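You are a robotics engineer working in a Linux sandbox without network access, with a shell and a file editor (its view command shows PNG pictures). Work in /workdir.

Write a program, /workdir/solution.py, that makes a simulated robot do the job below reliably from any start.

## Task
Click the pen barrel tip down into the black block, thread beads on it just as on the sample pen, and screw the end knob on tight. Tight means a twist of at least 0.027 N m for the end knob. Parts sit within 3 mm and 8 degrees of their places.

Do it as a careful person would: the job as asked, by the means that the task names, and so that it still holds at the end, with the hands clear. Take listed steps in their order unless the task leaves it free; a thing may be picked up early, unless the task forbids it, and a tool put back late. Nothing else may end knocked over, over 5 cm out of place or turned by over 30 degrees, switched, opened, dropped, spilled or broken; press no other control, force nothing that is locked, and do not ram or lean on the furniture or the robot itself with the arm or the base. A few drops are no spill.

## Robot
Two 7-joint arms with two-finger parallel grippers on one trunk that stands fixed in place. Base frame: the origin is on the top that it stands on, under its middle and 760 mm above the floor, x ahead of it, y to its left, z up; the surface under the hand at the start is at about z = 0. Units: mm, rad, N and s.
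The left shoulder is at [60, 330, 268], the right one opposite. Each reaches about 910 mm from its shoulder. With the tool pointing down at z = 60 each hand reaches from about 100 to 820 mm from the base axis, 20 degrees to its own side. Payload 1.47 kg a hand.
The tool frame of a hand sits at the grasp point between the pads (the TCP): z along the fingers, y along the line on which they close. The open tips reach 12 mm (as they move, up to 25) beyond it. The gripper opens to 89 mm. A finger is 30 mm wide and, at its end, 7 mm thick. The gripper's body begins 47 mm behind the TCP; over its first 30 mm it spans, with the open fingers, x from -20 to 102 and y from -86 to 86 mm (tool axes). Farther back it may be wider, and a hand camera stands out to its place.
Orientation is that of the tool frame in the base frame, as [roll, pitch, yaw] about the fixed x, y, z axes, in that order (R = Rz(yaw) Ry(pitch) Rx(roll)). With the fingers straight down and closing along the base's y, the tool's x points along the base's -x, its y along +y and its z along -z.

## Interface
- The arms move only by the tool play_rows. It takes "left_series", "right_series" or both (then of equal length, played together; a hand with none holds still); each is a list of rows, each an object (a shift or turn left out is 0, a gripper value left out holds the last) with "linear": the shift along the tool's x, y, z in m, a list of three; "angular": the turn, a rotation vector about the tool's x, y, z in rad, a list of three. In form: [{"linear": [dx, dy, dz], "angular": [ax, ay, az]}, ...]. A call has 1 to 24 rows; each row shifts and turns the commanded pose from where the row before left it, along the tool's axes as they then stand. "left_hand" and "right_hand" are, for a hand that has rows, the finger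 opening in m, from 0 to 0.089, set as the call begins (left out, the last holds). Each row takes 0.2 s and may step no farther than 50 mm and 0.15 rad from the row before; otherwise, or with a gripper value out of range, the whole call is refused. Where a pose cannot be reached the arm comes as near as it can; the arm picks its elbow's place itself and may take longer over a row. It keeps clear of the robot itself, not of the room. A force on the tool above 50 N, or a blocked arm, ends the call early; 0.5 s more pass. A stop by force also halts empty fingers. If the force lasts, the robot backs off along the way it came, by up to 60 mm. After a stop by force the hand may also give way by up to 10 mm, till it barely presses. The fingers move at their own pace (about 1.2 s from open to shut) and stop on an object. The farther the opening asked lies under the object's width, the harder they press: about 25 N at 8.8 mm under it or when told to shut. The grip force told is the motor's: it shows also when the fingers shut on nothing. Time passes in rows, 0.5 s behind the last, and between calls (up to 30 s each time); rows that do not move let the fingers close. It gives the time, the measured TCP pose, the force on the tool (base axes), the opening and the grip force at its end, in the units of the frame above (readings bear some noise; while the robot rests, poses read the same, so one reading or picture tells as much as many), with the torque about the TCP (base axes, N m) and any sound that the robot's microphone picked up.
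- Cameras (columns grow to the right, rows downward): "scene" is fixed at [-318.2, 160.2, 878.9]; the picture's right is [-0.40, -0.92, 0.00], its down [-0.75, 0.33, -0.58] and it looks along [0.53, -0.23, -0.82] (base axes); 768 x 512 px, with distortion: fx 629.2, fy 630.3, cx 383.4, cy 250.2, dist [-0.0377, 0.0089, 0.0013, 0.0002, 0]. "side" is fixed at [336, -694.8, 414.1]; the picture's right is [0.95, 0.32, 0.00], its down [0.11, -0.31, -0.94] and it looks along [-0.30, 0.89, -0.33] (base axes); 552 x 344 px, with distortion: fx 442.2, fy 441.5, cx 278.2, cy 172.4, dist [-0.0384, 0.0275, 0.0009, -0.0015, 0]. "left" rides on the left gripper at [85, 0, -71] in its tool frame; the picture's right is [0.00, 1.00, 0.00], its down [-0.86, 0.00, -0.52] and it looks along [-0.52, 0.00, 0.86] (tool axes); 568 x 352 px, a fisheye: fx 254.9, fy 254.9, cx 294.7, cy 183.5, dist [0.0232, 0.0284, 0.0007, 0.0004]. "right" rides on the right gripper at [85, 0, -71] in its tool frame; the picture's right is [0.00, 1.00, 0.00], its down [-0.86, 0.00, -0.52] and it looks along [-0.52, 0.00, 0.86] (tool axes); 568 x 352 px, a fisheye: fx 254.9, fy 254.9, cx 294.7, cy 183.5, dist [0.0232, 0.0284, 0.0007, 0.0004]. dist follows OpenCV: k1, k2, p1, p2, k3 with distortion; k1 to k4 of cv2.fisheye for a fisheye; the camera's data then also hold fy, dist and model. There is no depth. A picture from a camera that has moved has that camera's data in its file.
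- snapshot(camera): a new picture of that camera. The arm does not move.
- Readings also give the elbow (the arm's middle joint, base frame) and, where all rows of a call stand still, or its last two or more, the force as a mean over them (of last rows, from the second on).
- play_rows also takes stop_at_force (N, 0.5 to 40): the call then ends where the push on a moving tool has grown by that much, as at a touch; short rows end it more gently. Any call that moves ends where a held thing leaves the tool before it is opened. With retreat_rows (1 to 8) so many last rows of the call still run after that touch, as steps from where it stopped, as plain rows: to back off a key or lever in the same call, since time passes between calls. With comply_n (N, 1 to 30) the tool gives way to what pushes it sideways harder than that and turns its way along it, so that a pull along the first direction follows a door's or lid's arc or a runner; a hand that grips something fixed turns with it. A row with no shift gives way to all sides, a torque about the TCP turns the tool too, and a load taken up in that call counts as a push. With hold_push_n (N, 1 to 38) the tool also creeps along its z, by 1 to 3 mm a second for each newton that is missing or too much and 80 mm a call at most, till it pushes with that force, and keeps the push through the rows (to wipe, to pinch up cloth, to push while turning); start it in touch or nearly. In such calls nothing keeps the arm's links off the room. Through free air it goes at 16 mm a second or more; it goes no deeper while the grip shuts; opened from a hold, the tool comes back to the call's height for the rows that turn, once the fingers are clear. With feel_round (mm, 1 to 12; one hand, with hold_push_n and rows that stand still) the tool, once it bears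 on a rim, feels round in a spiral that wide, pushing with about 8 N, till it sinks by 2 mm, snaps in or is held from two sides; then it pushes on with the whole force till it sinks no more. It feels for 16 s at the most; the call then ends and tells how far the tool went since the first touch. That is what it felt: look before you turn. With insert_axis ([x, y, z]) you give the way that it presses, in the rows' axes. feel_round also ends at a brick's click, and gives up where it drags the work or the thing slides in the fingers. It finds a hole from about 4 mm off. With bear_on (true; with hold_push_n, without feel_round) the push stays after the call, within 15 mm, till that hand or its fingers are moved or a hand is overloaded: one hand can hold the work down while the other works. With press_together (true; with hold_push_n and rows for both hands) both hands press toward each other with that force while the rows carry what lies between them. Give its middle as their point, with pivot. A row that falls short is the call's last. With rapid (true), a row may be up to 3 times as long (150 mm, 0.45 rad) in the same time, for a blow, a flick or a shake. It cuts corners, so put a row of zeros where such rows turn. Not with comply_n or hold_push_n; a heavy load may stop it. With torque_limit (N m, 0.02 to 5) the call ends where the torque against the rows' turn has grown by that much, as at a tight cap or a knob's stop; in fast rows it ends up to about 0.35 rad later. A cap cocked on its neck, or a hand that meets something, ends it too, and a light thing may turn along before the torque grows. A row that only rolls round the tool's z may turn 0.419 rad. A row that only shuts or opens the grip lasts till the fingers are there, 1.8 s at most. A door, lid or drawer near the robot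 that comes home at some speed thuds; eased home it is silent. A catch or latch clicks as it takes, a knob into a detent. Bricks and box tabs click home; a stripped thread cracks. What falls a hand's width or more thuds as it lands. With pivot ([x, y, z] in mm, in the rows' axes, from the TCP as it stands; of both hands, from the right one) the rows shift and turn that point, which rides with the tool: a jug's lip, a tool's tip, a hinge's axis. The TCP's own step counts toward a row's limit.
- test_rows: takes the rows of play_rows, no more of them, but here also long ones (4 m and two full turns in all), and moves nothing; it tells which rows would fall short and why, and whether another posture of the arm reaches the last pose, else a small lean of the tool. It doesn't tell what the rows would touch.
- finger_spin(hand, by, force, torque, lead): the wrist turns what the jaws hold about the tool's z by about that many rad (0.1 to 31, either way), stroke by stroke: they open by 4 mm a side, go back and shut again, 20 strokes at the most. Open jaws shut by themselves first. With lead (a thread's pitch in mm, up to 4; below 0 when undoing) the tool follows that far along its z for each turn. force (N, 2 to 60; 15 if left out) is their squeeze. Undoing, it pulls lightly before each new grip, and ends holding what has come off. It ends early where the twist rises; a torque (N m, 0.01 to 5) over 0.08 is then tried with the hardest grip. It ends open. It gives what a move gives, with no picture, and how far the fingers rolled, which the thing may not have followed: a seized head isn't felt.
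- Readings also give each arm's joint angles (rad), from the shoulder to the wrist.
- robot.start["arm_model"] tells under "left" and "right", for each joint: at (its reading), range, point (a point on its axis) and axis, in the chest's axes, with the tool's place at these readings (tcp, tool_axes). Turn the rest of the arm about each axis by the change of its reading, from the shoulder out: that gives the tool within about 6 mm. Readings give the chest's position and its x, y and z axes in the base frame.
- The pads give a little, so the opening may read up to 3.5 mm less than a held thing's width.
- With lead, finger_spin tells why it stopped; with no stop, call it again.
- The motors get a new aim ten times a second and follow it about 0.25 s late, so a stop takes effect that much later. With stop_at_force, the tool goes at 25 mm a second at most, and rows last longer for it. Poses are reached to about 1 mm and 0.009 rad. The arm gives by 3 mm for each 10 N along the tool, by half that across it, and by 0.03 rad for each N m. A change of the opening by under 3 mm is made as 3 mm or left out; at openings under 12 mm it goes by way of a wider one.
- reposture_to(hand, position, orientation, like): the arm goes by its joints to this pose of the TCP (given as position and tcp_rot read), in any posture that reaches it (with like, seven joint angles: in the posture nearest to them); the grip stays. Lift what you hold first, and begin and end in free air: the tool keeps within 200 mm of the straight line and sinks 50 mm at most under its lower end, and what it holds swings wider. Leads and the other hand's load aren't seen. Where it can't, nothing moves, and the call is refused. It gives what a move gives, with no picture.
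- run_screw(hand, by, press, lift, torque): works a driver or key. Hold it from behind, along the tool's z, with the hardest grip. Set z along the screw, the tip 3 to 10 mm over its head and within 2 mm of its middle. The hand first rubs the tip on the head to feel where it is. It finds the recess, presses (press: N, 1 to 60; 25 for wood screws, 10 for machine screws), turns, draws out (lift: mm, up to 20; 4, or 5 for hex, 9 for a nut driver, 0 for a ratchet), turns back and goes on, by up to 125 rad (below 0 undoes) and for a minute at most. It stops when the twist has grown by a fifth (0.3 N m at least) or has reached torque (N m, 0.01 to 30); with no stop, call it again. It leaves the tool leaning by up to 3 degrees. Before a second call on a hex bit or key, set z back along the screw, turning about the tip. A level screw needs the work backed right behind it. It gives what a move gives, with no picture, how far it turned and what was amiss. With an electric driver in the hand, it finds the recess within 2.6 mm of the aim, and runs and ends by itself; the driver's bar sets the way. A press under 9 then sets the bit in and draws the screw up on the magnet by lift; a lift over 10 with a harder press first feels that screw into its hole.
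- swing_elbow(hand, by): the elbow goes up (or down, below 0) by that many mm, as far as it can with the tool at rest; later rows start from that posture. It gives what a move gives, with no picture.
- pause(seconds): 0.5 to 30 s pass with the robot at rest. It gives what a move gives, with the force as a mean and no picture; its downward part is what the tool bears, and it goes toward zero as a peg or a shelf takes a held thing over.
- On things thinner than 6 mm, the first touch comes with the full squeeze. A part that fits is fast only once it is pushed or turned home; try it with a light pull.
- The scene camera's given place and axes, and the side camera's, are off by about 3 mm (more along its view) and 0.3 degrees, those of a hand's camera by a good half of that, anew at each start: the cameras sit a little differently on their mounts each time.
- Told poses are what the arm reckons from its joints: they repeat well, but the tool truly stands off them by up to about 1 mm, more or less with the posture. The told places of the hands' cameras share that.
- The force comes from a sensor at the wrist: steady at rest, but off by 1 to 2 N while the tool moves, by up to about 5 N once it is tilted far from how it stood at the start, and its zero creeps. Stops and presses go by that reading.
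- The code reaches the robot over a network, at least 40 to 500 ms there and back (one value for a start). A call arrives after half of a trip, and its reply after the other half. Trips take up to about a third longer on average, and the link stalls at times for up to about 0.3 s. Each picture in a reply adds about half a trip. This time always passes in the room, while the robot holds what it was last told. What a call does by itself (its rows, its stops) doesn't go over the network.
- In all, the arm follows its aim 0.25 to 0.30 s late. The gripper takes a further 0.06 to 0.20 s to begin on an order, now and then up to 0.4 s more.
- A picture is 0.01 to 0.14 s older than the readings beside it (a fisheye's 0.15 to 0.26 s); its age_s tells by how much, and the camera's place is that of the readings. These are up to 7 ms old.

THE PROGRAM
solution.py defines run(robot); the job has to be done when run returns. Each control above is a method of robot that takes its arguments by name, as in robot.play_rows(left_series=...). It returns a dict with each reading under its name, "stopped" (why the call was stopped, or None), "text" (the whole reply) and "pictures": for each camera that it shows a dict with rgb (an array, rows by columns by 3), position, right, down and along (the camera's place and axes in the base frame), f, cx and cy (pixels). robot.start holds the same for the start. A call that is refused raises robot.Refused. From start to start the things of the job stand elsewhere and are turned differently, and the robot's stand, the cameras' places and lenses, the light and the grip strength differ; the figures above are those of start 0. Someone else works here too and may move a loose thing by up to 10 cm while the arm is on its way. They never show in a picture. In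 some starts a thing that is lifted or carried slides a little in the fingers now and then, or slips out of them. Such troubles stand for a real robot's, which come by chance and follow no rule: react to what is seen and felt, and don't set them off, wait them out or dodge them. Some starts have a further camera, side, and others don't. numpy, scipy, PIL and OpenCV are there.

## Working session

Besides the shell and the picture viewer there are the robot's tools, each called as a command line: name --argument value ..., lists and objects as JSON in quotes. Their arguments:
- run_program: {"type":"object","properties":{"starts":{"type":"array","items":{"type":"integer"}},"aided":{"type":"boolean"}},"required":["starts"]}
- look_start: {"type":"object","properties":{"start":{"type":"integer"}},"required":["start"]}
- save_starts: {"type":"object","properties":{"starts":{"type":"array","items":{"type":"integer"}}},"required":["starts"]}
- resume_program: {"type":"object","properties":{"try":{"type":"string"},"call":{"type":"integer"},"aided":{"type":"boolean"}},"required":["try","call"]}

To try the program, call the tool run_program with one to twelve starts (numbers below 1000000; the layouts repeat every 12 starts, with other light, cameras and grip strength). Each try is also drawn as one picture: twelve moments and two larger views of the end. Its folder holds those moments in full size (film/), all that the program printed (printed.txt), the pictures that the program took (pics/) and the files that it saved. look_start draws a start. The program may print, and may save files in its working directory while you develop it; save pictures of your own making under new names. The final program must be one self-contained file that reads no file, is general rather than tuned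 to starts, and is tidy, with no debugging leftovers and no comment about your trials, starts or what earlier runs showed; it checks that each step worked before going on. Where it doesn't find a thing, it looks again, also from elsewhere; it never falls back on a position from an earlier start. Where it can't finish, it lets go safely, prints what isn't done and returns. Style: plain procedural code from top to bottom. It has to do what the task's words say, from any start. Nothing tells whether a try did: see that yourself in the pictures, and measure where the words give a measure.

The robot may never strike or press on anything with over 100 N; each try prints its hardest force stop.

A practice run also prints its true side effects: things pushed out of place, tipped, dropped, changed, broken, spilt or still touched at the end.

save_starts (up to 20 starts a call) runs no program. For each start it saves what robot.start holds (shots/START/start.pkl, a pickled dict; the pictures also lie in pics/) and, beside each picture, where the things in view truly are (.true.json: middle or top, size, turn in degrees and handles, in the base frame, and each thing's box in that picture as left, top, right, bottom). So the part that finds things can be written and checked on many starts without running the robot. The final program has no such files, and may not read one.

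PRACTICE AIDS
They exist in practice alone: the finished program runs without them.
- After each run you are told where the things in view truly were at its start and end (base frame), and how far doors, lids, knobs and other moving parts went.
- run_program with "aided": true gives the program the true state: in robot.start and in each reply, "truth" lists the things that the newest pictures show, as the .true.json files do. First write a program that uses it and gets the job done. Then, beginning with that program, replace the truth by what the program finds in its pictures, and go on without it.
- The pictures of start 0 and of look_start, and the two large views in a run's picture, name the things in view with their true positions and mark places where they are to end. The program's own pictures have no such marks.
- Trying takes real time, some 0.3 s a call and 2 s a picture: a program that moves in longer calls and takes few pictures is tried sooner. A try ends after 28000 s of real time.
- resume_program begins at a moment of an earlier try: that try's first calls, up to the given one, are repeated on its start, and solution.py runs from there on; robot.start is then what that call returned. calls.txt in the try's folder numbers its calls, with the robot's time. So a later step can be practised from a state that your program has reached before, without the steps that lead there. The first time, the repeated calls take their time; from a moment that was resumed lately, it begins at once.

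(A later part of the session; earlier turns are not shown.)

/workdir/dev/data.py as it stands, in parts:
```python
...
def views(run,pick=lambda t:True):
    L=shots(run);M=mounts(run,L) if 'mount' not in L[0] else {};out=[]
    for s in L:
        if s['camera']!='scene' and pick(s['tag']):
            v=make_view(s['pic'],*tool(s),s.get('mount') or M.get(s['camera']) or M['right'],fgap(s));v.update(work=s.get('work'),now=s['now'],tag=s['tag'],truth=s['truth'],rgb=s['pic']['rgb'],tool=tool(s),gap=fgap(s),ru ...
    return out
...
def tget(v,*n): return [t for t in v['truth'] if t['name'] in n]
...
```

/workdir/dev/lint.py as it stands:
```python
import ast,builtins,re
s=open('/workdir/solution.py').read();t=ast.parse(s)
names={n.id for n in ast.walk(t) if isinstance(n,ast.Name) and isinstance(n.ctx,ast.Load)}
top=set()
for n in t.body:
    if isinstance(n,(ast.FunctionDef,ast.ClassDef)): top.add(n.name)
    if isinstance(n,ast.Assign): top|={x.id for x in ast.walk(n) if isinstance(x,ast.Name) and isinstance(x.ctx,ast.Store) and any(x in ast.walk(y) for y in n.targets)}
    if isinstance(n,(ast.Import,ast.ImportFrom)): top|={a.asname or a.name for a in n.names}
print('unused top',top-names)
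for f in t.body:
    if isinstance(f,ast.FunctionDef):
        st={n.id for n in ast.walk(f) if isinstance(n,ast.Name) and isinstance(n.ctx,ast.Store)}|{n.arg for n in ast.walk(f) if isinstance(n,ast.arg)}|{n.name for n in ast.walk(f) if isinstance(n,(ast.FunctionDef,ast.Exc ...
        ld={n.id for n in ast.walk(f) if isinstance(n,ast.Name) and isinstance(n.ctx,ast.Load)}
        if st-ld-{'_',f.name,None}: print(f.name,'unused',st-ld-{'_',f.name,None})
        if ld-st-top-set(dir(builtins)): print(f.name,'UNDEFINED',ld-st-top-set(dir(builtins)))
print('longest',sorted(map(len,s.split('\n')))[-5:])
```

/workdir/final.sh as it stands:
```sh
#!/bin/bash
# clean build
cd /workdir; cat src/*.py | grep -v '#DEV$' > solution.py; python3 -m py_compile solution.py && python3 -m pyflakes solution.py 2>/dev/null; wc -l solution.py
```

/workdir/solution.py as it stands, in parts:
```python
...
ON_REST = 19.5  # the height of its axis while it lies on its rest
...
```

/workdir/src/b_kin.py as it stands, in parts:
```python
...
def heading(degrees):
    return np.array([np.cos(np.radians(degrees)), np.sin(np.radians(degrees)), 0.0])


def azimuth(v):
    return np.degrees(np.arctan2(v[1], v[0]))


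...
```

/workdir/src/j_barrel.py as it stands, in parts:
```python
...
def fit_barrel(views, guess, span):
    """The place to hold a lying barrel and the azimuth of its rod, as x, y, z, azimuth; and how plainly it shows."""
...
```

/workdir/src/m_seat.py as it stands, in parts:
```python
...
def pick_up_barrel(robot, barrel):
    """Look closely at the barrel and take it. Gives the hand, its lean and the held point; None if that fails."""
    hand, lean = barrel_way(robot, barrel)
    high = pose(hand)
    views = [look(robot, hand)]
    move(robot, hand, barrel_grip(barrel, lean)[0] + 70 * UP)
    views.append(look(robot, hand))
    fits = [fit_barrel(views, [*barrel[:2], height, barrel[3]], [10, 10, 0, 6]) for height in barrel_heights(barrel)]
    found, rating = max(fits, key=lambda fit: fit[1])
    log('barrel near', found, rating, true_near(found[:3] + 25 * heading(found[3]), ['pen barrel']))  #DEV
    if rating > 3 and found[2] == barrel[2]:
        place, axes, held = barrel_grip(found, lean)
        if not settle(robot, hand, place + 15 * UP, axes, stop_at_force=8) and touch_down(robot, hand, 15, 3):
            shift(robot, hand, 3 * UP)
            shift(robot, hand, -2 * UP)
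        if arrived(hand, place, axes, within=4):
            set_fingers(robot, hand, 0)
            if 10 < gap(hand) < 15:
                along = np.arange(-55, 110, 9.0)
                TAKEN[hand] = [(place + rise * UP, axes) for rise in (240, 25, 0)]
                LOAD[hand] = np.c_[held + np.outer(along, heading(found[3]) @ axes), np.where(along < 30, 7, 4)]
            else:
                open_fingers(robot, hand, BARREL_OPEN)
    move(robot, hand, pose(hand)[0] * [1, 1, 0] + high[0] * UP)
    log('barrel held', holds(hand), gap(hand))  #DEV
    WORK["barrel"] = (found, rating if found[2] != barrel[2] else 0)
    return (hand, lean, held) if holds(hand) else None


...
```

```bash
cd /workdir && for d in runs/037* runs/039*; do echo -n "${d:5} g$(grep -c ' grip ' $d/log.txt) t$(grep -c ' thread ' $d/log.txt) p$(grep -c ' put \[' $d/log.txt) k$(grep -c 'knob touch' $d/log.txt); "; done; echo; cat > dev/t_bh.py <<'EOF'
exec(open('/workdir/dev/data.py').read())
import glob
for d in sorted(glob.glob('/workdir/runs/036*')+glob.glob('/workdir/runs/037*')+glob.glob('/workdir/runs/039*')):
    V=views(d.split('/')[-1],lambda t:t=='pick_up_barrel')
    out=[]
    for a,b in zip(V[::2],V[1::2]):
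        T=tget(b,'pen barrel') or tget(a,'pen barrel')
        if not T: continue
        c=np.array(T[0]['centre'],float)
        az=azimuth(b['tool'][1][:,0])
        g=c-25*heading(az)
        r=[fit_barrel([a,b],[*g[:2],h,az],[10,10,0,6])[1] for h in (6,19.5)]
        out.append('z%.0f %.2f %.2f (%+.2f)'%(c[2],*r,r[1]-r[0]))
    print(d[-12:],' | '.join(out))
EOF
cd dev && timeout 550 python3 t_bh.py
```

```text
037_start216 g12 t9 p2 k1; 037_start217 g12 t9 p2 k1; 037_start218 g11 t10 p1 k1; 037_start219 g11 t9 p1 k1; 037_start220 g11 t9 p1 k1; 037_start221 g11 t9 p1 k1; 037_start222 g12 t10 p2 k1; 037_start223 g11 t10 p1 k1; 037_start224 g11 t9 p1 k1; 037_start225 g10 t10 p0 k1; 037_start226 g11 t9 p1 k1; 037_start227 g11 t9 p1 k1; 039_start240 g12 t9 p2 k1; 039_start241 g11 t10 p1 k1; 039_start242 g11 t9 p1 k1; 039_start243 g11 t9 p1 k1; 039_start244 g11 t9 p1 k1; 039_start245 g11 t10 p1 k1; 039_start246 g12 t9 p2 k1; 039_start247 g11 t9 p1 k1; 039_start248 g12 t9 p2 k1; 039_start249 g10 t9 p0 k1; 039_start250 g11 t9 p1 k1; 039_start251 g11 t9 p1 k1; 
036_start204 z20 3.93 4.20 (+0.27)
036_start205 z20 3.88 4.05 (+0.18) | z6 4.37 3.99 (-0.38)
036_start206 z20 4.12 4.68 (+0.56)
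036_start207 z20 4.27 4.92 (+0.65) | z20 4.36 4.82 (+0.46) | z10 4.88 4.29 (-0.59) | z10 5.17 4.51 (-0.66) | z10 4.72 4.34 (-0.38) | z10 5.05 4.45 (-0.61)
036_start208 z20 3.96 4.31 (+0.35) | z6 5.17 4.75 (-0.42) | z6 5.28 4.79 (-0.49) | z6 5.29 4.84 (-0.45) | z6 5.18 4.77 (-0.41) | z6 5.10 4.70 (-0.40)
036_start209 z20 4.42 4.93 (+0.51) | z12 3.75 3.52 (-0.23) | z10 3.53 3.34 (-0.19) | z10 3.71 3.38 (-0.32) | z10 3.70 3.33 (-0.37) | z10 3.48 3.14 (-0.33)
036_start210 z20 4.20 4.62 (+0.41) | z6 4.62 4.16 (-0.46) | z6 4.12 3.74 (-0.38) | z6 4.27 3.95 (-0.31) | z6 4.69 4.40 (-0.29) | z6 4.37 4.13 (-0.24)
036_start211 z20 4.29 4.70 (+0.41) | z6 4.70 4.32 (-0.38) | z6 4.86 4.46 (-0.40) | z6 4.84 4.46 (-0.38) | z6 4.80 4.45 (-0.35) | z6 4.86 4.43 (-0.43)
037_start216 z20 3.86 4.00 (+0.14)
037_start217 z20 3.90 4.30 (+0.40)
037_start218 z20 4.04 4.63 (+0.60)
037_start219 z20 4.65 4.93 (+0.28)
037_start220 z20 4.01 4.34 (+0.33)
037_start221 z20 4.08 4.47 (+0.40)
037_start222 z20 4.03 4.43 (+0.40)
037_start223 z20 4.20 4.19 (-0.01) | z20 4.22 4.42 (+0.20) | z20 4.15 4.25 (+0.09)
037_start224 z20 4.88 5.36 (+0.48)
037_start225 z20 4.45 4.84 (+0.38)
037_start226 z20 4.04 4.41 (+0.37)
037_start227 z20 4.06 4.36 (+0.30)
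039_start240 z20 4.07 4.18 (+0.10)
039_start241 z20 4.13 4.50 (+0.36)
039_start242 z20 4.54 4.99 (+0.45)
039_start243 z20 4.50 4.87 (+0.37)
039_start244 z20 4.23 4.78 (+0.55)
039_start245 z20 4.17 4.67 (+0.50)
039_start246 z20 3.81 4.24 (+0.43)
039_start247 z20 4.00 4.21 (+0.21)
039_start248 z20 4.77 5.23 (+0.47)
039_start249 z20 3.92 4.22 (+0.30)
039_start250 z20 4.11 4.37 (+0.26)
039_start251 z20 4.21 4.60 (+0.39)
```

```bash
cd /workdir && python3 - <<'EOF'
f='src/m_seat.py'
t=open(f).read()
a='''    found, rating = max(fits, key=lambda fit: fit[1])
'''
b='''    found, rating = max(fits, key=lambda fit: fit[1] + 0.15 * (fit[0][2] == ON_REST))
'''
assert t.count(a)==1
open(f,'w').write(t.replace(a,b))
EOF
./final.sh && python3 dev/lint.py && cp -r src v/src_040 && cp solution.py v/solution_040.py && md5sum solution.py && tail -62 solution.py
```

```text
1811 solution.py
unused top set()
longest [119, 120, 120, 120, 120]
b2d4935d12ec161b15662aa8cd7883f8  solution.py
    if tight < 2:
        raise Trouble("the knob does not come tight")
    return True


def shows_beads(robot, beads):
    """Whether the pen, seen from its side, bears these beads, given as (kind, tint), in their order."""
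    set_fingers(robot, "right", 89)
    for attempt in range(3):
        views = side_views(robot, WORK["tip"], attempt)
        seen = read_pen(views, WORK["tip"] * [1, 1, 0], STACK_TOP) if views else []
        if [kind for kind, _ in seen] == [kind for kind, _ in beads]:
            apart = np.array([[np.linalg.norm(one - other) for _, other in beads] for _, one in seen])
            if (apart.diagonal() < apart.min(1) + 15).all():
                return True
    return False


# ---------------------------------------------------------------- the job

def put_on(robot, still_wanted, stack):
    """Put the next part on the pen, anew if it gets lost or will not go on."""
    kind = still_wanted[0][0]
    for _ in range(5):
        held = fetch(robot, still_wanted)
        if screw_knob(robot, held, stack) if kind == "knob" else thread_bead(robot, kind, held, stack):
            return
        if holds("right"):
            others = [(part["foot"], BERTH) for part in WORK["parts"]]
            ways = [way for spot in free_spots(kind, others) for way in ways_down(spot, (0, held[0]), others)]
            put_down(robot, "right", ways)
        WORK["parts"] = []
    raise Trouble(f"the next part ({kind}) does not go onto the rod")


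def run(robot):
    note(robot.start)
    for hand in OTHER:
        view_of(hand, robot.start["pictures"][hand])
    to_do = ["seating the barrel", "threading the beads", "screwing the knob on tight"]
    try:
        find_layout(robot)
        wanted = read_sample(robot)
        seat_barrel(robot)
        feel_rod(robot)
        SLIPS.clear()
        to_do.pop(0)
        kinds = [kind for kind, _ in wanted]
        for k in range(len(wanted) - 1):
            put_on(robot, wanted[k:], kinds[:k])
        to_do.pop(0)
        put_on(robot, wanted[-1:], kinds[:-1])
        to_do = ["threading the beads as on the sample"]
        if not shows_beads(robot, wanted[:-1]):
            raise Trouble("the finished pen does not look like the sample")
        print(f"Done: the barrel is seated, {len(wanted) - 1} beads are threaded and the knob is tight.")
    except (Trouble, robot.Refused) as trouble:
        print(f"Not done: {', '.join(to_do)}. Reason: {trouble}.")
        for hand in list(LOAD):
            put_down(robot, hand)
    for hand in OTHER:
        travel(robot, hand, PARK)
```

run_program --starts '[1000,1001,1002,1003,1004,1005,1006,1007,1008,1009,1010,1011]' --aided false

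```text
start 1000: the program ran to its end; ended at 834 s after 448 calls; force stops 0; side effects: none; picture: runs/040_start1000/film.png
truly, at the start (base frame, mm): steel pen block middle [159.0, -9.0, 24.0], turned -110.0 degrees; round bead middle [59.0, 150.0, 12.0], turned -72.0 degrees; spacer bead middle [-9.0, 216.0, 9.0], turned -72.0 degrees; round bead middle [86.0, 203.0, 12.0], turned -72.0 degrees; spacer bead middle [31.0, 96.0, 9.0], turned -72.0 degrees; round bead middle [32.0, 230.0, 12.0], turned -72.0 degrees; spacer bead middle [99.0, 163.0, 9.0], turned -72.0 degrees; round bead middle [5.0, 176.0, 12.0], turned -72.0 degrees; spacer bead middle [72.0, 110.0, 9.0], turned -72.0 degrees; round bead middle [113.0, 124.0, 12.0], turned -72.0 degrees; pen barrel middle [90.0, -124.0, 20.0], turned 148.0 degrees; end knob middle [45.0, 190.0, 13.0], turned -72.0 degrees; rubber stamp middle [480.0, 550.0, 39.0], turned -80.0 degrees; sample pen middle [202.0, 140.0, 100.0], turned -90.0 degrees; flamingo pencil pouch flap middle [340.0, 72.0, 13.0], turned to -0.0 degrees (shut 0.0, open 40.0); flamingo pencil pouch zip slider middle [396.0, 169.0, 25.0], slid to 0.0 (shut 0.0, open 209.0)
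truly, at the end (base frame, mm): steel pen block middle [159.0, -9.0, 24.0], turned -110.0 degrees; round bead middle [158.0, -9.0, 103.0], turned -107.0 degrees; spacer bead middle [158.0, -9.0, 161.0], turned -21.0 degrees; round bead middle [158.0, -10.0, 120.0], turned -14.0 degrees; spacer bead middle [158.0, -9.0, 144.0], turned -121.0 degrees; round bead middle [158.0, -9.0, 136.0], turned -76.0 degrees; spacer bead middle [158.0, -10.0, 128.0], turned -120.0 degrees; round bead middle [158.0, -9.0, 152.0], turned -111.0 degrees; spacer bead middle [158.0, -10.0, 112.0], turned -104.0 degrees; round bead middle [158.0, -9.0, 169.0], turned -46.0 degrees; pen barrel middle [158.0, -9.0, 96.0], turned 126.0 degrees; end knob middle [158.0, -10.0, 183.0], turned -29.0 degrees; rubber stamp middle [480.0, 550.0, 39.0], turned -80.0 degrees; ink pad middle [460.0, 680.0, 8.0], turned -90.0 degrees; filled resin mould middle [505.0, -450.0, 7.0], turned -90.0 degrees; badge blank middle [640.0, 590.0, 3.0], turned -90.0 degrees
truly, parts that move: flamingo pencil pouch flap turns from 0 (shut) to 40 (open) degrees: -0 at the start, -0 to -0 on the way, -0 at the end; flamingo pencil pouch zip slider slides from 0 (shut) to 209 (open) mm: 0 at the start, 0 to 0 on the way, 0 at the end; badge press lever turns from -80 (shut) to 6 (open) degrees: -80 at the start, -80 to -80 on the way, -80 at the end; mesh zip pouch flap turns from 0 (shut) to 40 (open) degrees: -0 at the start, -0 to -0 on the way, -0 at the end
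Done: the barrel is seated, 9 beads are threaded and the knob is tight.

start 1001: the program ran to its end; ended at 943 s after 570 calls; force stops 0; side effects: none; picture: runs/040_start1001/film.png
truly, at the start (base frame, mm): steel pen block middle [107.0, -65.0, 24.0], turned -107.0 degrees; round bead middle [6.0, 131.0, 12.0], turned -93.0 degrees; spacer bead middle [-33.0, 217.0, 9.0], turned -93.0 degrees; round bead middle [51.0, 171.0, 12.0], turned -93.0 degrees; spacer bead middle [-39.0, 92.0, 9.0], turned -93.0 degrees; round bead middle [10.0, 215.0, 12.0], turned -93.0 degrees; spacer bead middle [49.0, 129.0, 9.0], turned -93.0 degrees; round bead middle [-35.0, 175.0, 12.0], turned -93.0 degrees; spacer bead middle [4.0, 89.0, 9.0], turned -93.0 degrees; round bead middle [47.0, 87.0, 12.0], turned -93.0 degrees; pen barrel middle [40.0, -167.0, 20.0], turned -164.0 degrees; end knob middle [8.0, 173.0, 13.0], turned -93.0 degrees; beaded pen middle [431.0, 20.0, 13.0], turned -108.0 degrees; rainbow slider bag middle [500.0, 0.0, 7.0], turned -90.0 degrees; mesh gift bag middle [449.0, -7.0, 1.0], turned -90.0 degrees; satin pouch middle [411.0, -20.0, 2.0], turned -90.0 degrees
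truly, at the end (base frame, mm): steel pen block middle [107.0, -65.0, 24.0], turned -107.0 degrees; round bead middle [107.0, -66.0, 103.0], turned 145.0 degrees; spacer bead middle [107.0, -65.0, 112.0], turned -117.0 degrees; round bead middle [107.0, -65.0, 120.0], turned -126.0 degrees; spacer bead middle [108.0, -65.0, 144.0], turned -141.0 degrees; round bead middle [107.0, -65.0, 136.0], turned -48.0 degrees; spacer bead middle [107.0, -65.0, 128.0], turned -97.0 degrees; round bead middle [107.0, -66.0, 152.0], turned -131.0 degrees; spacer bead middle [108.0, -65.0, 161.0], turned 90.0 degrees; round bead middle [107.0, -66.0, 169.0], turned -154.0 degrees; pen barrel middle [107.0, -65.0, 96.0], turned 178.0 degrees; end knob middle [107.0, -65.0, 183.0], turned -108.0 degrees; badge press lever middle [772.0, 630.0, 250.0], turned to -80.0 degrees (shut -80.0, open 6.0); rubber stamp middle [430.0, 500.0, 39.0], turned -80.0 degrees; ink pad middle [410.0, 630.0, 8.0], turned -90.0 degrees; filled resin mould middle [455.0, -500.0, 7.0], turned -90.0 degrees
truly, parts that move: badge press lever turns from -80 (shut) to 6 (open) degrees: -80 at the start, -80 to -80 on the way, -80 at the end; flamingo pencil pouch flap turns from 0 (shut) to 40 (open) degrees: -0 at the start, -0 to -0 on the way, -0 at the end; flamingo pencil pouch zip slider slides from 0 (shut) to 209 (open) mm: 0 at the start, 0 to 0 on the way, 0 at the end; stapler arm turns from 0 (shut) to 9 (open) degrees: -0 at the start, -0 to -0 on the way, -0 at the end
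Done: the barrel is seated, 9 beads are threaded and the knob is tight.

start 1002: the program ran to its end; ended at 1593 s after 825 calls; force stops 0; side effects: none; picture: runs/040_start1002/film.png
truly, at the start (base frame, mm): steel pen block middle [108.0, 11.0, 24.0], turned -89.0 degrees; round bead middle [55.0, 155.0, 12.0], turned -101.0 degrees; spacer bead middle [29.0, 245.0, 9.0], turned -101.0 degrees; round bead middle [105.0, 187.0, 12.0], turned -101.0 degrees; spacer bead middle [4.0, 122.0, 9.0], turned -101.0 degrees; round bead middle [71.0, 237.0, 12.0], turned -101.0 degrees; spacer bead middle [97.0, 146.0, 9.0], turned -101.0 degrees; round bead middle [21.0, 204.0, 12.0], turned -101.0 degrees; spacer bead middle [47.0, 113.0, 9.0], turned -101.0 degrees; round bead middle [89.0, 105.0, 12.0], turned -101.0 degrees; pen barrel middle [142.0, -113.0, 20.0], turned 155.0 degrees; end knob middle [63.0, 196.0, 13.0], turned -101.0 degrees; rubber stamp middle [480.0, 550.0, 39.0], turned -80.0 degrees; sample pen middle [202.0, 140.0, 100.0], turned -90.0 degrees; flamingo pencil pouch flap middle [340.0, 72.0, 13.0], turned to -0.0 degrees (shut 0.0, open 40.0); gem painting kit middle [417.0, 11.0, 10.0], turned -90.0 degrees
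truly, at the end (base frame, mm): steel pen block middle [108.0, 11.0, 24.0], turned -89.0 degrees; round bead middle [108.0, 11.0, 103.0], turned -86.0 degrees; spacer bead middle [108.0, 11.0, 161.0], turned 54.0 degrees; round bead middle [108.0, 11.0, 120.0], turned -142.0 degrees; spacer bead middle [108.0, 11.0, 128.0], turned -121.0 degrees; round bead middle [108.0, 12.0, 136.0], turned 175.0 degrees; spacer bead middle [108.0, 11.0, 144.0], turned 0.0 degrees; round bead middle [108.0, 11.0, 152.0], turned 106.0 degrees; spacer bead middle [108.0, 11.0, 112.0], turned -136.0 degrees; round bead middle [108.0, 11.0, 169.0], turned 126.0 degrees; pen barrel middle [108.0, 11.0, 96.0], turned 137.0 degrees; end knob middle [108.0, 11.0, 183.0], turned -70.0 degrees; rubber stamp middle [480.0, 550.0, 39.0], turned -80.0 degrees; ink pad middle [460.0, 680.0, 8.0], turned -90.0 degrees; filled resin mould middle [505.0, -450.0, 7.0], turned -90.0 degrees; badge blank middle [640.0, 590.0, 3.0], turned -90.0 degrees
truly, parts that move: flamingo pencil pouch flap turns from 0 (shut) to 40 (open) degrees: -0 at the start, -0 to -0 on the way, -0 at the end; flamingo pencil pouch zip slider slides from 0 (shut) to 209 (open) mm: 0 at the start, 0 to 0 on the way, 0 at the end; badge press lever turns from -80 (shut) to 6 (open) degrees: -80 at the start, -80 to -80 on the way, -80 at the end; postal scale tare button slides from 0 (shut) to 2 (open) mm: -0 at the start, -0 to -0 on the way, -0 at the end; mesh zip pouch flap turns from 0 (shut) to 40 (open) degrees: -0 at the start, -0 to -0 on the way, -0 at the end
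Done: the barrel is seated, 9 beads are threaded and the knob is tight.

start 1003: the program ran to its end; ended at 734 s after 453 calls; force stops 0; side effects: none; picture: runs/040_start1003/film.png
truly, at the start (base frame, mm): steel pen block middle [166.0, 9.0, 24.0], turned -105.0 degrees; round bead middle [19.0, 138.0, 12.0], turned -82.0 degrees; spacer bead middle [-35.0, 215.0, 9.0], turned -82.0 degrees; round bead middle [56.0, 185.0, 12.0], turned -82.0 degrees; spacer bead middle [-18.0, 91.0, 9.0], turned -82.0 degrees; round bead middle [7.0, 221.0, 12.0], turned -82.0 degrees; spacer bead middle [61.0, 144.0, 9.0], turned -82.0 degrees; round bead middle [-29.0, 174.0, 12.0], turned -82.0 degrees; spacer bead middle [24.0, 96.0, 9.0], turned -82.0 degrees; round bead middle [67.0, 102.0, 12.0], turned -82.0 degrees; pen barrel middle [43.0, -113.0, 20.0], turned 160.0 degrees; end knob middle [13.0, 180.0, 13.0], turned -82.0 degrees; beaded pen middle [481.0, 70.0, 13.0], turned -108.0 degrees; gem painting kit middle [417.0, 11.0, 10.0], turned -90.0 degrees; satin pouch middle [461.0, 30.0, 2.0], turned -90.0 degrees; mesh gift bag middle [499.0, 43.0, 1.0], turned -90.0 degrees
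truly, at the end (base frame, mm): steel pen block middle [166.0, 9.0, 24.0], turned -105.0 degrees; round bead middle [167.0, 9.0, 103.0], turned -62.0 degrees; spacer bead middle [167.0, 10.0, 112.0], turned -58.0 degrees; round bead middle [166.0, 10.0, 120.0], turned -43.0 degrees; spacer bead middle [167.0, 10.0, 144.0], turned 155.0 degrees; round bead middle [166.0, 10.0, 136.0], turned -21.0 degrees; spacer bead middle [167.0, 9.0, 128.0], turned -115.0 degrees; round bead middle [167.0, 10.0, 152.0], turned -115.0 degrees; spacer bead middle [167.0, 11.0, 161.0], turned -114.0 degrees; round bead middle [167.0, 11.0, 169.0], turned -115.0 degrees; pen barrel middle [166.0, 10.0, 96.0], turned 133.0 degrees; end knob middle [167.0, 11.0, 183.0], turned -101.0 degrees; rubber stamp middle [480.0, 550.0, 39.0], turned -80.0 degrees; ink pad middle [460.0, 680.0, 8.0], turned -90.0 degrees; filled resin mould middle [505.0, -450.0, 7.0], turned -90.0 degrees; badge blank middle [640.0, 590.0, 3.0], turned -90.0 degrees
truly, parts that move: flamingo pencil pouch flap turns from 0 (shut) to 40 (open) degrees: -0 at the start, -0 to -0 on the way, -0 at the end; flamingo pencil pouch zip slider slides from 0 (shut) to 209 (open) mm: 0 at the start, 0 to 0 on the way, 0 at the end; badge press lever turns from -80 (shut) to 6 (open) degrees: -80 at the start, -80 to -80 on the way, -80 at the end; mesh zip pouch flap turns from 0 (shut) to 40 (open) degrees: -0 at the start, -0 to -0 on the way, -0 at the end
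Done: the barrel is seated, 9 beads are threaded and the knob is tight.

start 1004: the program ran to its end; ended at 861 s after 508 calls; force stops 0; side effects: none; picture: runs/040_start1004/film.png
truly, at the start (base frame, mm): steel pen block middle [139.0, 5.0, 24.0], turned -119.0 degrees; round bead middle [34.0, 138.0, 12.0], turned -86.0 degrees; spacer bead middle [-15.0, 218.0, 9.0], turned -86.0 degrees; round bead middle [74.0, 183.0, 12.0], turned -86.0 degrees; spacer bead middle [-6.0, 93.0, 9.0], turned -86.0 degrees; round bead middle [28.0, 222.0, 12.0], turned -86.0 degrees; spacer bead middle [77.0, 141.0, 9.0], turned -86.0 degrees; round bead middle [-12.0, 177.0, 12.0], turned -86.0 degrees; spacer bead middle [37.0, 96.0, 9.0], turned -86.0 degrees; round bead middle [80.0, 100.0, 12.0], turned -86.0 degrees; pen barrel middle [41.0, -93.0, 20.0], turned -176.0 degrees; end knob middle [31.0, 180.0, 13.0], turned -86.0 degrees; sample pen middle [202.0, 140.0, 100.0], turned -90.0 degrees; rubber stamp middle [480.0, 550.0, 39.0], turned -80.0 degrees; flamingo pencil pouch flap middle [340.0, 72.0, 13.0], turned to -0.0 degrees (shut 0.0, open 40.0); flamingo pencil pouch zip slider middle [396.0, 169.0, 25.0], slid to 0.0 (shut 0.0, open 209.0)
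truly, at the end (base frame, mm): steel pen block middle [139.0, 5.0, 24.0], turned -119.0 degrees; round bead middle [139.0, 4.0, 103.0], turned -155.0 degrees; spacer bead middle [138.0, 5.0, 112.0], turned 142.0 degrees; round bead middle [138.0, 5.0, 120.0], turned -39.0 degrees; spacer bead middle [138.0, 4.0, 144.0], turned -81.0 degrees; round bead middle [139.0, 5.0, 136.0], turned -26.0 degrees; spacer bead middle [139.0, 4.0, 128.0], turned -108.0 degrees; round bead middle [138.0, 4.0, 152.0], turned -114.0 degrees; spacer bead middle [138.0, 4.0, 161.0], turned -114.0 degrees; round bead middle [138.0, 4.0, 169.0], turned 155.0 degrees; pen barrel middle [139.0, 5.0, 96.0], turned -180.0 degrees; end knob middle [138.0, 4.0, 183.0], turned -87.0 degrees; rubber stamp middle [480.0, 550.0, 39.0], turned -80.0 degrees; ink pad middle [460.0, 680.0, 8.0], turned -90.0 degrees; filled resin mould middle [505.0, -450.0, 7.0], turned -90.0 degrees; badge blank middle [640.0, 590.0, 3.0], turned -90.0 degrees
truly, parts that move: flamingo pencil pouch flap turns from 0 (shut) to 40 (open) degrees: -0 at the start, -0 to -0 on the way, -0 at the end; flamingo pencil pouch zip slider slides from 0 (shut) to 209 (open) mm: 0 at the start, 0 to 0 on the way, 0 at the end; badge press lever turns from -80 (shut) to 6 (open) degrees: -80 at the start, -80 to -80 on the way, -80 at the end
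Done: the barrel is seated, 9 beads are threaded and the knob is tight.

start 1005: the program ran to its end; ended at 776 s after 402 calls; force stops 0; side effects: none; picture: runs/040_start1005/film.png
truly, at the start (base frame, mm): steel pen block middle [168.0, -3.0, 24.0], turned -99.0 degrees; round bead middle [61.0, 136.0, 12.0], turned -76.0 degrees; spacer bead middle [-1.0, 207.0, 9.0], turned -76.0 degrees; round bead middle [92.0, 187.0, 12.0], turned -76.0 degrees; spacer bead middle [29.0, 85.0, 9.0], turned -76.0 degrees; round bead middle [40.0, 218.0, 12.0], turned -76.0 degrees; spacer bead middle [103.0, 147.0, 9.0], turned -76.0 degrees; round bead middle [9.0, 167.0, 12.0], turned -76.0 degrees; spacer bead middle [71.0, 96.0, 9.0], turned -76.0 degrees; round bead middle [113.0, 106.0, 12.0], turned -76.0 degrees; pen barrel middle [129.0, -106.0, 20.0], turned 177.0 degrees; end knob middle [51.0, 177.0, 13.0], turned -76.0 degrees; sample pen middle [202.0, 140.0, 100.0], turned -90.0 degrees; rubber stamp middle [480.0, 550.0, 39.0], turned -80.0 degrees; flamingo pencil pouch flap middle [340.0, 72.0, 13.0], turned to -0.0 degrees (shut 0.0, open 40.0); gem painting kit middle [417.0, 11.0, 10.0], turned -90.0 degrees
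truly, at the end (base frame, mm): steel pen block middle [168.0, -3.0, 24.0], turned -99.0 degrees; round bead middle [168.0, -4.0, 103.0], turned -26.0 degrees; spacer bead middle [168.0, -3.0, 112.0], turned -98.0 degrees; round bead middle [168.0, -3.0, 120.0], turned 64.0 degrees; spacer bead middle [168.0, -3.0, 144.0], turned -108.0 degrees; round bead middle [167.0, -3.0, 136.0], turned -23.0 degrees; spacer bead middle [168.0, -4.0, 128.0], turned -103.0 degrees; round bead middle [168.0, -3.0, 152.0], turned -121.0 degrees; spacer bead middle [168.0, -3.0, 161.0], turned -29.0 degrees; round bead middle [168.0, -3.0, 169.0], turned -70.0 degrees; pen barrel middle [168.0, -3.0, 96.0], turned 136.0 degrees; end knob middle [168.0, -4.0, 183.0], turned -74.0 degrees; rubber stamp middle [480.0, 550.0, 39.0], turned -80.0 degrees; ink pad middle [460.0, 680.0, 8.0], turned -90.0 degrees; filled resin mould middle [505.0, -450.0, 7.0], turned -90.0 degrees; badge blank middle [640.0, 590.0, 3.0], turned -90.0 degrees
truly, parts that move: flamingo pencil pouch flap turns from 0 (shut) to 40 (open) degrees: -0 at the start, -0 to -0 on the way, -0 at the end; flamingo pencil pouch zip slider slides from 0 (shut) to 209 (open) mm: 0 at the start, 0 to 0 on the way, 0 at the end; badge press lever turns from -80 (shut) to 6 (open) degrees: -80 at the start, -80 to -80 on the way, -80 at the end; mesh zip pouch flap turns from 0 (shut) to 40 (open) degrees: -0 at the start, -0 to -0 on the way, -0 at the end
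Done: the barrel is seated, 9 beads are threaded and the knob is tight.

start 1006: the program ran to its end; ended at 876 s after 477 calls; force stops 0; side effects: none; picture: runs/040_start1006/film.png
truly, at the start (base frame, mm): steel pen block middle [143.0, -21.0, 24.0], turned -102.0 degrees; round bead middle [36.0, 138.0, 12.0], turned -78.0 degrees; spacer bead middle [-23.0, 212.0, 9.0], turned -78.0 degrees; round bead middle [70.0, 188.0, 12.0], turned -78.0 degrees; spacer bead middle [3.0, 88.0, 9.0], turned -78.0 degrees; round bead middle [19.0, 220.0, 12.0], turned -78.0 degrees; spacer bead middle [79.0, 147.0, 9.0], turned -78.0 degrees; round bead middle [-14.0, 171.0, 12.0], turned -78.0 degrees; spacer bead middle [45.0, 97.0, 9.0], turned -78.0 degrees; round bead middle [87.0, 106.0, 12.0], turned -78.0 degrees; pen barrel middle [111.0, -119.0, 20.0], turned -162.0 degrees; end knob middle [28.0, 179.0, 13.0], turned -78.0 degrees; beaded pen middle [481.0, 70.0, 13.0], turned -108.0 degrees; satin pouch middle [461.0, 30.0, 2.0], turned -90.0 degrees; flamingo pencil pouch zip slider middle [396.0, 169.0, 25.0], slid to 0.0 (shut 0.0, open 209.0); gem painting kit middle [417.0, 11.0, 10.0], turned -90.0 degrees
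truly, at the end (base frame, mm): steel pen block middle [143.0, -21.0, 24.0], turned -102.0 degrees; round bead middle [144.0, -22.0, 103.0], turned -62.0 degrees; spacer bead middle [144.0, -22.0, 112.0], turned 173.0 degrees; round bead middle [144.0, -21.0, 120.0], turned -17.0 degrees; spacer bead middle [145.0, -22.0, 144.0], turned -74.0 degrees; round bead middle [145.0, -22.0, 136.0], turned -24.0 degrees; spacer bead middle [144.0, -22.0, 128.0], turned -121.0 degrees; round bead middle [144.0, -21.0, 152.0], turned -114.0 degrees; spacer bead middle [144.0, -21.0, 161.0], turned -27.0 degrees; round bead middle [144.0, -22.0, 169.0], turned 154.0 degrees; pen barrel middle [144.0, -22.0, 96.0], turned 135.0 degrees; end knob middle [145.0, -22.0, 183.0], turned -81.0 degrees; rubber stamp middle [480.0, 550.0, 39.0], turned -80.0 degrees; ink pad middle [460.0, 680.0, 8.0], turned -90.0 degrees; filled resin mould middle [505.0, -450.0, 7.0], turned -90.0 degrees; badge blank middle [640.0, 590.0, 3.0], turned -90.0 degrees
truly, parts that move: flamingo pencil pouch zip slider slides from 0 (shut) to 209 (open) mm: 0 at the start, 0 to 0 on the way, 0 at the end; flamingo pencil pouch flap turns from 0 (shut) to 40 (open) degrees: -0 at the start, -0 to -0 on the way, -0 at the end; badge press lever turns from -80 (shut) to 6 (open) degrees: -80 at the start, -80 to -80 on the way, -80 at the end; mesh zip pouch flap turns from 0 (shut) to 40 (open) degrees: -0 at the start, -0 to -0 on the way, -0 at the end; stapler arm turns from 0 (shut) to 9 (open) degrees: -0 at the start, -0 to -0 on the way, -0 at the end
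Done: the barrel is seated, 9 beads are threaded and the knob is tight.

start 1007: the program ran to its end; ended at 960 s after 461 calls; force stops 0; side effects: none; picture: runs/040_start1007/film.png
truly, at the start (base frame, mm): steel pen block middle [163.0, 11.0, 24.0], turned -101.0 degrees; round bead middle [35.0, 149.0, 12.0], turned -83.0 degrees; spacer bead middle [-18.0, 227.0, 9.0], turned -83.0 degrees; round bead middle [73.0, 196.0, 12.0], turned -83.0 degrees; spacer bead middle [-3.0, 102.0, 9.0], turned -83.0 degrees; round bead middle [25.0, 232.0, 12.0], turned -83.0 degrees; spacer bead middle [78.0, 154.0, 9.0], turned -83.0 degrees; round bead middle [-13.0, 186.0, 12.0], turned -83.0 degrees; spacer bead middle [40.0, 107.0, 9.0], turned -83.0 degrees; round bead middle [82.0, 112.0, 12.0], turned -83.0 degrees; pen barrel middle [54.0, -120.0, 20.0], turned -174.0 degrees; end knob middle [30.0, 191.0, 13.0], turned -83.0 degrees; sample pen middle [202.0, 140.0, 100.0], turned -90.0 degrees; flamingo pencil pouch flap middle [340.0, 72.0, 13.0], turned to -0.0 degrees (shut 0.0, open 40.0); gem painting kit middle [417.0, 11.0, 10.0], turned -90.0 degrees; flamingo pencil pouch zip slider middle [396.0, 169.0, 25.0], slid to 0.0 (shut 0.0, open 209.0)
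truly, at the end (base frame, mm): steel pen block middle [163.0, 11.0, 24.0], turned -101.0 degrees; round bead middle [163.0, 11.0, 103.0], turned -63.0 degrees; spacer bead middle [164.0, 11.0, 112.0], turned 56.0 degrees; round bead middle [164.0, 12.0, 120.0], turned -38.0 degrees; spacer bead middle [164.0, 11.0, 144.0], turned -123.0 degrees; round bead middle [164.0, 12.0, 136.0], turned -98.0 degrees; spacer bead middle [164.0, 11.0, 128.0], turned -114.0 degrees; round bead middle [164.0, 11.0, 152.0], turned -104.0 degrees; spacer bead middle [164.0, 12.0, 161.0], turned -115.0 degrees; round bead middle [164.0, 12.0, 169.0], turned -131.0 degrees; pen barrel middle [164.0, 11.0, 96.0], turned 135.0 degrees; end knob middle [165.0, 11.0, 183.0], turned -40.0 degrees; rubber stamp middle [480.0, 550.0, 39.0], turned -80.0 degrees; ink pad middle [460.0, 680.0, 8.0], turned -90.0 degrees; filled resin mould middle [505.0, -450.0, 7.0], turned -90.0 degrees; postal scale middle [310.0, -510.0, 9.0], turned -90.0 degrees
truly, parts that move: flamingo pencil pouch flap turns from 0 (shut) to 40 (open) degrees: -0 at the start, -0 to -0 on the way, -0 at the end; flamingo pencil pouch zip slider slides from 0 (shut) to 209 (open) mm: 0 at the start, 0 to 0 on the way, 0 at the end; badge press lever turns from -80 (shut) to 6 (open) degrees: -80 at the start, -80 to -80 on the way, -80 at the end; mesh zip pouch zip slider slides from 0 (shut) to 181 (open) mm: 0 at the start, 0 to 0 on the way, 0 at the end; mesh zip pouch flap turns from 0 (shut) to 40 (open) degrees: -0 at the start, -0 to -0 on the way, -0 at the end; stapler arm turns from 0 (shut) to 9 (open) degrees: -0 at the start, -0 to -0 on the way, -0 at the end
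Done: the barrel is seated, 9 beads are threaded and the knob is tight.

start 1008: the program ran to its end; ended at 993 s after 585 calls; force stops 0; side effects: none; picture: runs/040_start1008/film.png
truly, at the start (base frame, mm): steel pen block middle [164.0, 2.0, 24.0], turned -104.0 degrees; round bead middle [79.0, 159.0, 12.0], turned -94.0 degrees; spacer bead middle [42.0, 246.0, 9.0], turned -94.0 degrees; round bead middle [125.0, 198.0, 12.0], turned -94.0 degrees; spacer bead middle [33.0, 121.0, 9.0], turned -94.0 degrees; round bead middle [85.0, 243.0, 12.0], turned -94.0 degrees; spacer bead middle [122.0, 156.0, 9.0], turned -94.0 degrees; round bead middle [39.0, 204.0, 12.0], turned -94.0 degrees; spacer bead middle [76.0, 117.0, 9.0], turned -94.0 degrees; round bead middle [118.0, 114.0, 12.0], turned -94.0 degrees; pen barrel middle [93.0, -114.0, 20.0], turned -144.0 degrees; end knob middle [82.0, 201.0, 13.0], turned -94.0 degrees; sample pen middle [202.0, 140.0, 100.0], turned -90.0 degrees; flamingo pencil pouch flap middle [340.0, 72.0, 13.0], turned to -0.0 degrees (shut 0.0, open 40.0); gem painting kit middle [417.0, 11.0, 10.0], turned -90.0 degrees; beaded pen middle [481.0, 70.0, 13.0], turned -108.0 degrees
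truly, at the end (base frame, mm): steel pen block middle [164.0, 2.0, 24.0], turned -104.0 degrees; round bead middle [164.0, 2.0, 103.0], turned -56.0 degrees; spacer bead middle [163.0, 2.0, 161.0], turned -154.0 degrees; round bead middle [163.0, 2.0, 120.0], turned 39.0 degrees; spacer bead middle [163.0, 2.0, 128.0], turned -152.0 degrees; round bead middle [163.0, 2.0, 136.0], turned -117.0 degrees; spacer bead middle [164.0, 2.0, 144.0], turned -117.0 degrees; round bead middle [163.0, 2.0, 152.0], turned -57.0 degrees; spacer bead middle [163.0, 2.0, 112.0], turned -96.0 degrees; round bead middle [163.0, 2.0, 169.0], turned -74.0 degrees; pen barrel middle [163.0, 2.0, 96.0], turned 131.0 degrees; end knob middle [163.0, 2.0, 183.0], turned -53.0 degrees; rubber stamp middle [480.0, 550.0, 39.0], turned -80.0 degrees; ink pad middle [460.0, 680.0, 8.0], turned -90.0 degrees; filled resin mould middle [505.0, -450.0, 7.0], turned -90.0 degrees; postal scale middle [310.0, -510.0, 9.0], turned -90.0 degrees
truly, parts that move: flamingo pencil pouch flap turns from 0 (shut) to 40 (open) degrees: -0 at the start, -0 to -0 on the way, -0 at the end; flamingo pencil pouch zip slider slides from 0 (shut) to 209 (open) mm: 0 at the start, 0 to 0 on the way, 0 at the end; badge press lever turns from -80 (shut) to 6 (open) degrees: -80 at the start, -80 to -80 on the way, -80 at the end; mesh zip pouch flap turns from 0 (shut) to 40 (open) degrees: -0 at the start, -0 to -0 on the way, -0 at the end
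Done: the barrel is seated, 9 beads are threaded and the knob is tight.

start 1009: the program ran to its end; ended at 1010 s after 601 calls; force stops 0; side effects: none; picture: runs/040_start1009/film.png
truly, at the start (base frame, mm): steel pen block middle [103.0, 18.0, 24.0], turned -94.0 degrees; round bead middle [85.0, 149.0, 12.0], turned -87.0 degrees; spacer bead middle [39.0, 231.0, 9.0], turned -87.0 degrees; round bead middle [126.0, 193.0, 12.0], turned -87.0 degrees; spacer bead middle [44.0, 105.0, 9.0], turned -87.0 degrees; round bead middle [82.0, 233.0, 12.0], turned -87.0 degrees; spacer bead middle [128.0, 151.0, 9.0], turned -87.0 degrees; round bead middle [40.0, 189.0, 12.0], turned -87.0 degrees; spacer bead middle [87.0, 107.0, 9.0], turned -87.0 degrees; round bead middle [130.0, 109.0, 12.0], turned -87.0 degrees; pen barrel middle [90.0, -115.0, 20.0], turned 179.0 degrees; end knob middle [83.0, 191.0, 13.0], turned -87.0 degrees; sample pen middle [202.0, 140.0, 100.0], turned -90.0 degrees; flamingo pencil pouch flap middle [340.0, 72.0, 13.0], turned to -0.0 degrees (shut 0.0, open 40.0); gem painting kit middle [417.0, 11.0, 10.0], turned -90.0 degrees; flamingo pencil pouch zip slider middle [396.0, 169.0, 25.0], slid to 0.0 (shut 0.0, open 209.0)
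truly, at the end (base frame, mm): steel pen block middle [103.0, 18.0, 24.0], turned -94.0 degrees; round bead middle [103.0, 18.0, 103.0], turned -113.0 degrees; spacer bead middle [103.0, 18.0, 161.0], turned 56.0 degrees; round bead middle [103.0, 18.0, 120.0], turned -123.0 degrees; spacer bead middle [103.0, 18.0, 128.0], turned -123.0 degrees; round bead middle [103.0, 18.0, 136.0], turned -168.0 degrees; spacer bead middle [103.0, 18.0, 144.0], turned -146.0 degrees; round bead middle [103.0, 18.0, 152.0], turned -89.0 degrees; spacer bead middle [103.0, 18.0, 112.0], turned -130.0 degrees; round bead middle [103.0, 18.0, 169.0], turned -59.0 degrees; pen barrel middle [103.0, 18.0, 96.0], turned 146.0 degrees; end knob middle [103.0, 19.0, 183.0], turned 54.0 degrees; rubber stamp middle [480.0, 550.0, 39.0], turned -80.0 degrees; ink pad middle [460.0, 680.0, 8.0], turned -90.0 degrees; filled resin mould middle [505.0, -450.0, 7.0], turned -90.0 degrees; badge blank middle [640.0, 590.0, 3.0], turned -90.0 degrees
truly, parts that move: flamingo pencil pouch flap turns from 0 (shut) to 40 (open) degrees: -0 at the start, -0 to -0 on the way, -0 at the end; flamingo pencil pouch zip slider slides from 0 (shut) to 209 (open) mm: 0 at the start, 0 to 0 on the way, 0 at the end; badge press lever turns from -80 (shut) to 6 (open) degrees: -80 at the start, -80 to -80 on the way, -80 at the end; mesh zip pouch flap turns from 0 (shut) to 40 (open) degrees: -0 at the start, -0 to -0 on the way, -0 at the end
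Done: the barrel is seated, 9 beads are threaded and the knob is tight.

start 1010: the program ran to its end; ended at 796 s after 453 calls; force stops 0; side effects: none; picture: runs/040_start1010/film.png
truly, at the start (base frame, mm): steel pen block middle [90.0, -77.0, 24.0], turned -90.0 degrees; round bead middle [22.0, 130.0, 12.0], turned -95.0 degrees; spacer bead middle [-13.0, 218.0, 9.0], turned -95.0 degrees; round bead middle [69.0, 168.0, 12.0], turned -95.0 degrees; spacer bead middle [-24.0, 92.0, 9.0], turned -95.0 degrees; round bead middle [30.0, 214.0, 12.0], turned -95.0 degrees; spacer bead middle [65.0, 126.0, 9.0], turned -95.0 degrees; round bead middle [-17.0, 176.0, 12.0], turned -95.0 degrees; spacer bead middle [19.0, 88.0, 9.0], turned -95.0 degrees; round bead middle [61.0, 84.0, 12.0], turned -95.0 degrees; pen barrel middle [79.0, -187.0, 20.0], turned -160.0 degrees; end knob middle [26.0, 172.0, 13.0], turned -95.0 degrees; beaded pen middle [431.0, 20.0, 13.0], turned -108.0 degrees; blossom lanyard middle [484.0, 65.0, 6.0], turned -90.0 degrees; macrame kit middle [485.0, 147.0, 16.0], turned -90.0 degrees; gel pen middle [442.0, 129.0, 8.0], turned 56.0 degrees
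truly, at the end (base frame, mm): steel pen block middle [90.0, -77.0, 24.0], turned -90.0 degrees; round bead middle [90.0, -76.0, 103.0], turned -120.0 degrees; spacer bead middle [90.0, -77.0, 112.0], turned 178.0 degrees; round bead middle [90.0, -77.0, 120.0], turned -123.0 degrees; spacer bead middle [91.0, -76.0, 144.0], turned -113.0 degrees; round bead middle [90.0, -76.0, 136.0], turned -47.0 degrees; spacer bead middle [90.0, -76.0, 128.0], turned -147.0 degrees; round bead middle [90.0, -76.0, 152.0], turned -129.0 degrees; spacer bead middle [90.0, -76.0, 161.0], turned -169.0 degrees; round bead middle [90.0, -77.0, 169.0], turned -129.0 degrees; pen barrel middle [90.0, -77.0, 96.0], turned 143.0 degrees; end knob middle [90.0, -76.0, 183.0], turned -101.0 degrees; rubber stamp middle [430.0, 500.0, 39.0], turned -80.0 degrees; ink pad middle [410.0, 630.0, 8.0], turned -90.0 degrees; filled resin mould middle [455.0, -500.0, 7.0], turned -90.0 degrees; badge blank middle [590.0, 540.0, 3.0], turned -90.0 degrees
truly, parts that move: badge press lever turns from -80 (shut) to 6 (open) degrees: -80 at the start, -80 to -80 on the way, -80 at the end; flamingo pencil pouch flap turns from 0 (shut) to 40 (open) degrees: -0 at the start, -0 to -0 on the way, -0 at the end; flamingo pencil pouch zip slider slides from 0 (shut) to 209 (open) mm: 0 at the start, 0 to 0 on the way, 0 at the end; stapler arm turns from 0 (shut) to 9 (open) degrees: -0 at the start, -0 to -0 on the way, -0 at the end; badge press die slide slides from 0 (shut) to 85 (open) mm: 85 at the start, 85 to 85 on the way, 85 at the end; mesh zip pouch zip slider slides from 0 (shut) to 181 (open) mm: 0 at the start, 0 to 0 on the way, 0 at the end
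Done: the barrel is seated, 9 beads are threaded and the knob is tight.

start 1011: the program ran to its end; ended at 852 s after 456 calls; force stops 0; side effects: none; picture: runs/040_start1011/film.png
truly, at the start (base frame, mm): steel pen block middle [103.0, -61.0, 24.0], turned -74.0 degrees; round bead middle [19.0, 135.0, 12.0], turned -91.0 degrees; spacer bead middle [-23.0, 219.0, 9.0], turned -91.0 degrees; round bead middle [63.0, 176.0, 12.0], turned -91.0 degrees; spacer bead middle [-25.0, 93.0, 9.0], turned -91.0 degrees; round bead middle [20.0, 219.0, 12.0], turned -91.0 degrees; spacer bead middle [62.0, 134.0, 9.0], turned -91.0 degrees; round bead middle [-23.0, 177.0, 12.0], turned -91.0 degrees; spacer bead middle [18.0, 93.0, 9.0], turned -91.0 degrees; round bead middle [61.0, 92.0, 12.0], turned -91.0 degrees; pen barrel middle [-39.0, -155.0, 20.0], turned 147.0 degrees; end knob middle [20.0, 177.0, 13.0], turned -91.0 degrees; flamingo pencil pouch zip slider middle [346.0, 119.0, 25.0], slid to 0.0 (shut 0.0, open 209.0); beaded pen middle [431.0, 20.0, 13.0], turned -108.0 degrees; sample pen middle [152.0, 90.0, 100.0], turned -90.0 degrees; wrapped leopard purse middle [352.0, 88.0, 12.0], turned -90.0 degrees
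truly, at the end (base frame, mm): steel pen block middle [103.0, -61.0, 24.0], turned -74.0 degrees; round bead middle [102.0, -61.0, 103.0], turned -74.0 degrees; spacer bead middle [101.0, -60.0, 112.0], turned 157.0 degrees; round bead middle [101.0, -61.0, 120.0], turned -111.0 degrees; spacer bead middle [101.0, -61.0, 144.0], turned 158.0 degrees; round bead middle [101.0, -61.0, 136.0], turned -11.0 degrees; spacer bead middle [101.0, -61.0, 128.0], turned -138.0 degrees; round bead middle [101.0, -61.0, 152.0], turned -112.0 degrees; spacer bead middle [101.0, -61.0, 161.0], turned -136.0 degrees; round bead middle [101.0, -61.0, 169.0], turned -136.0 degrees; pen barrel middle [102.0, -61.0, 96.0], turned 165.0 degrees; end knob middle [101.0, -60.0, 183.0], turned -101.0 degrees; badge press lever middle [772.0, 630.0, 250.0], turned to -80.0 degrees (shut -80.0, open 6.0); rubber stamp middle [430.0, 500.0, 39.0], turned -80.0 degrees; ink pad middle [410.0, 630.0, 8.0], turned -90.0 degrees; filled resin mould middle [455.0, -500.0, 7.0], turned -90.0 degrees
truly, parts that move: flamingo pencil pouch zip slider slides from 0 (shut) to 209 (open) mm: 0 at the start, 0 to 0 on the way, 0 at the end; badge press lever turns from -80 (shut) to 6 (open) degrees: -80 at the start, -80 to -80 on the way, -80 at the end; flamingo pencil pouch flap turns from 0 (shut) to 40 (open) degrees: -0 at the start, -0 to -0 on the way, -0 at the end; stapler arm turns from 0 (shut) to 9 (open) degrees: -0 at the start, -0 to -0 on the way, -0 at the end
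Done: the barrel is seated, 9 beads are threaded and the knob is tight.
```

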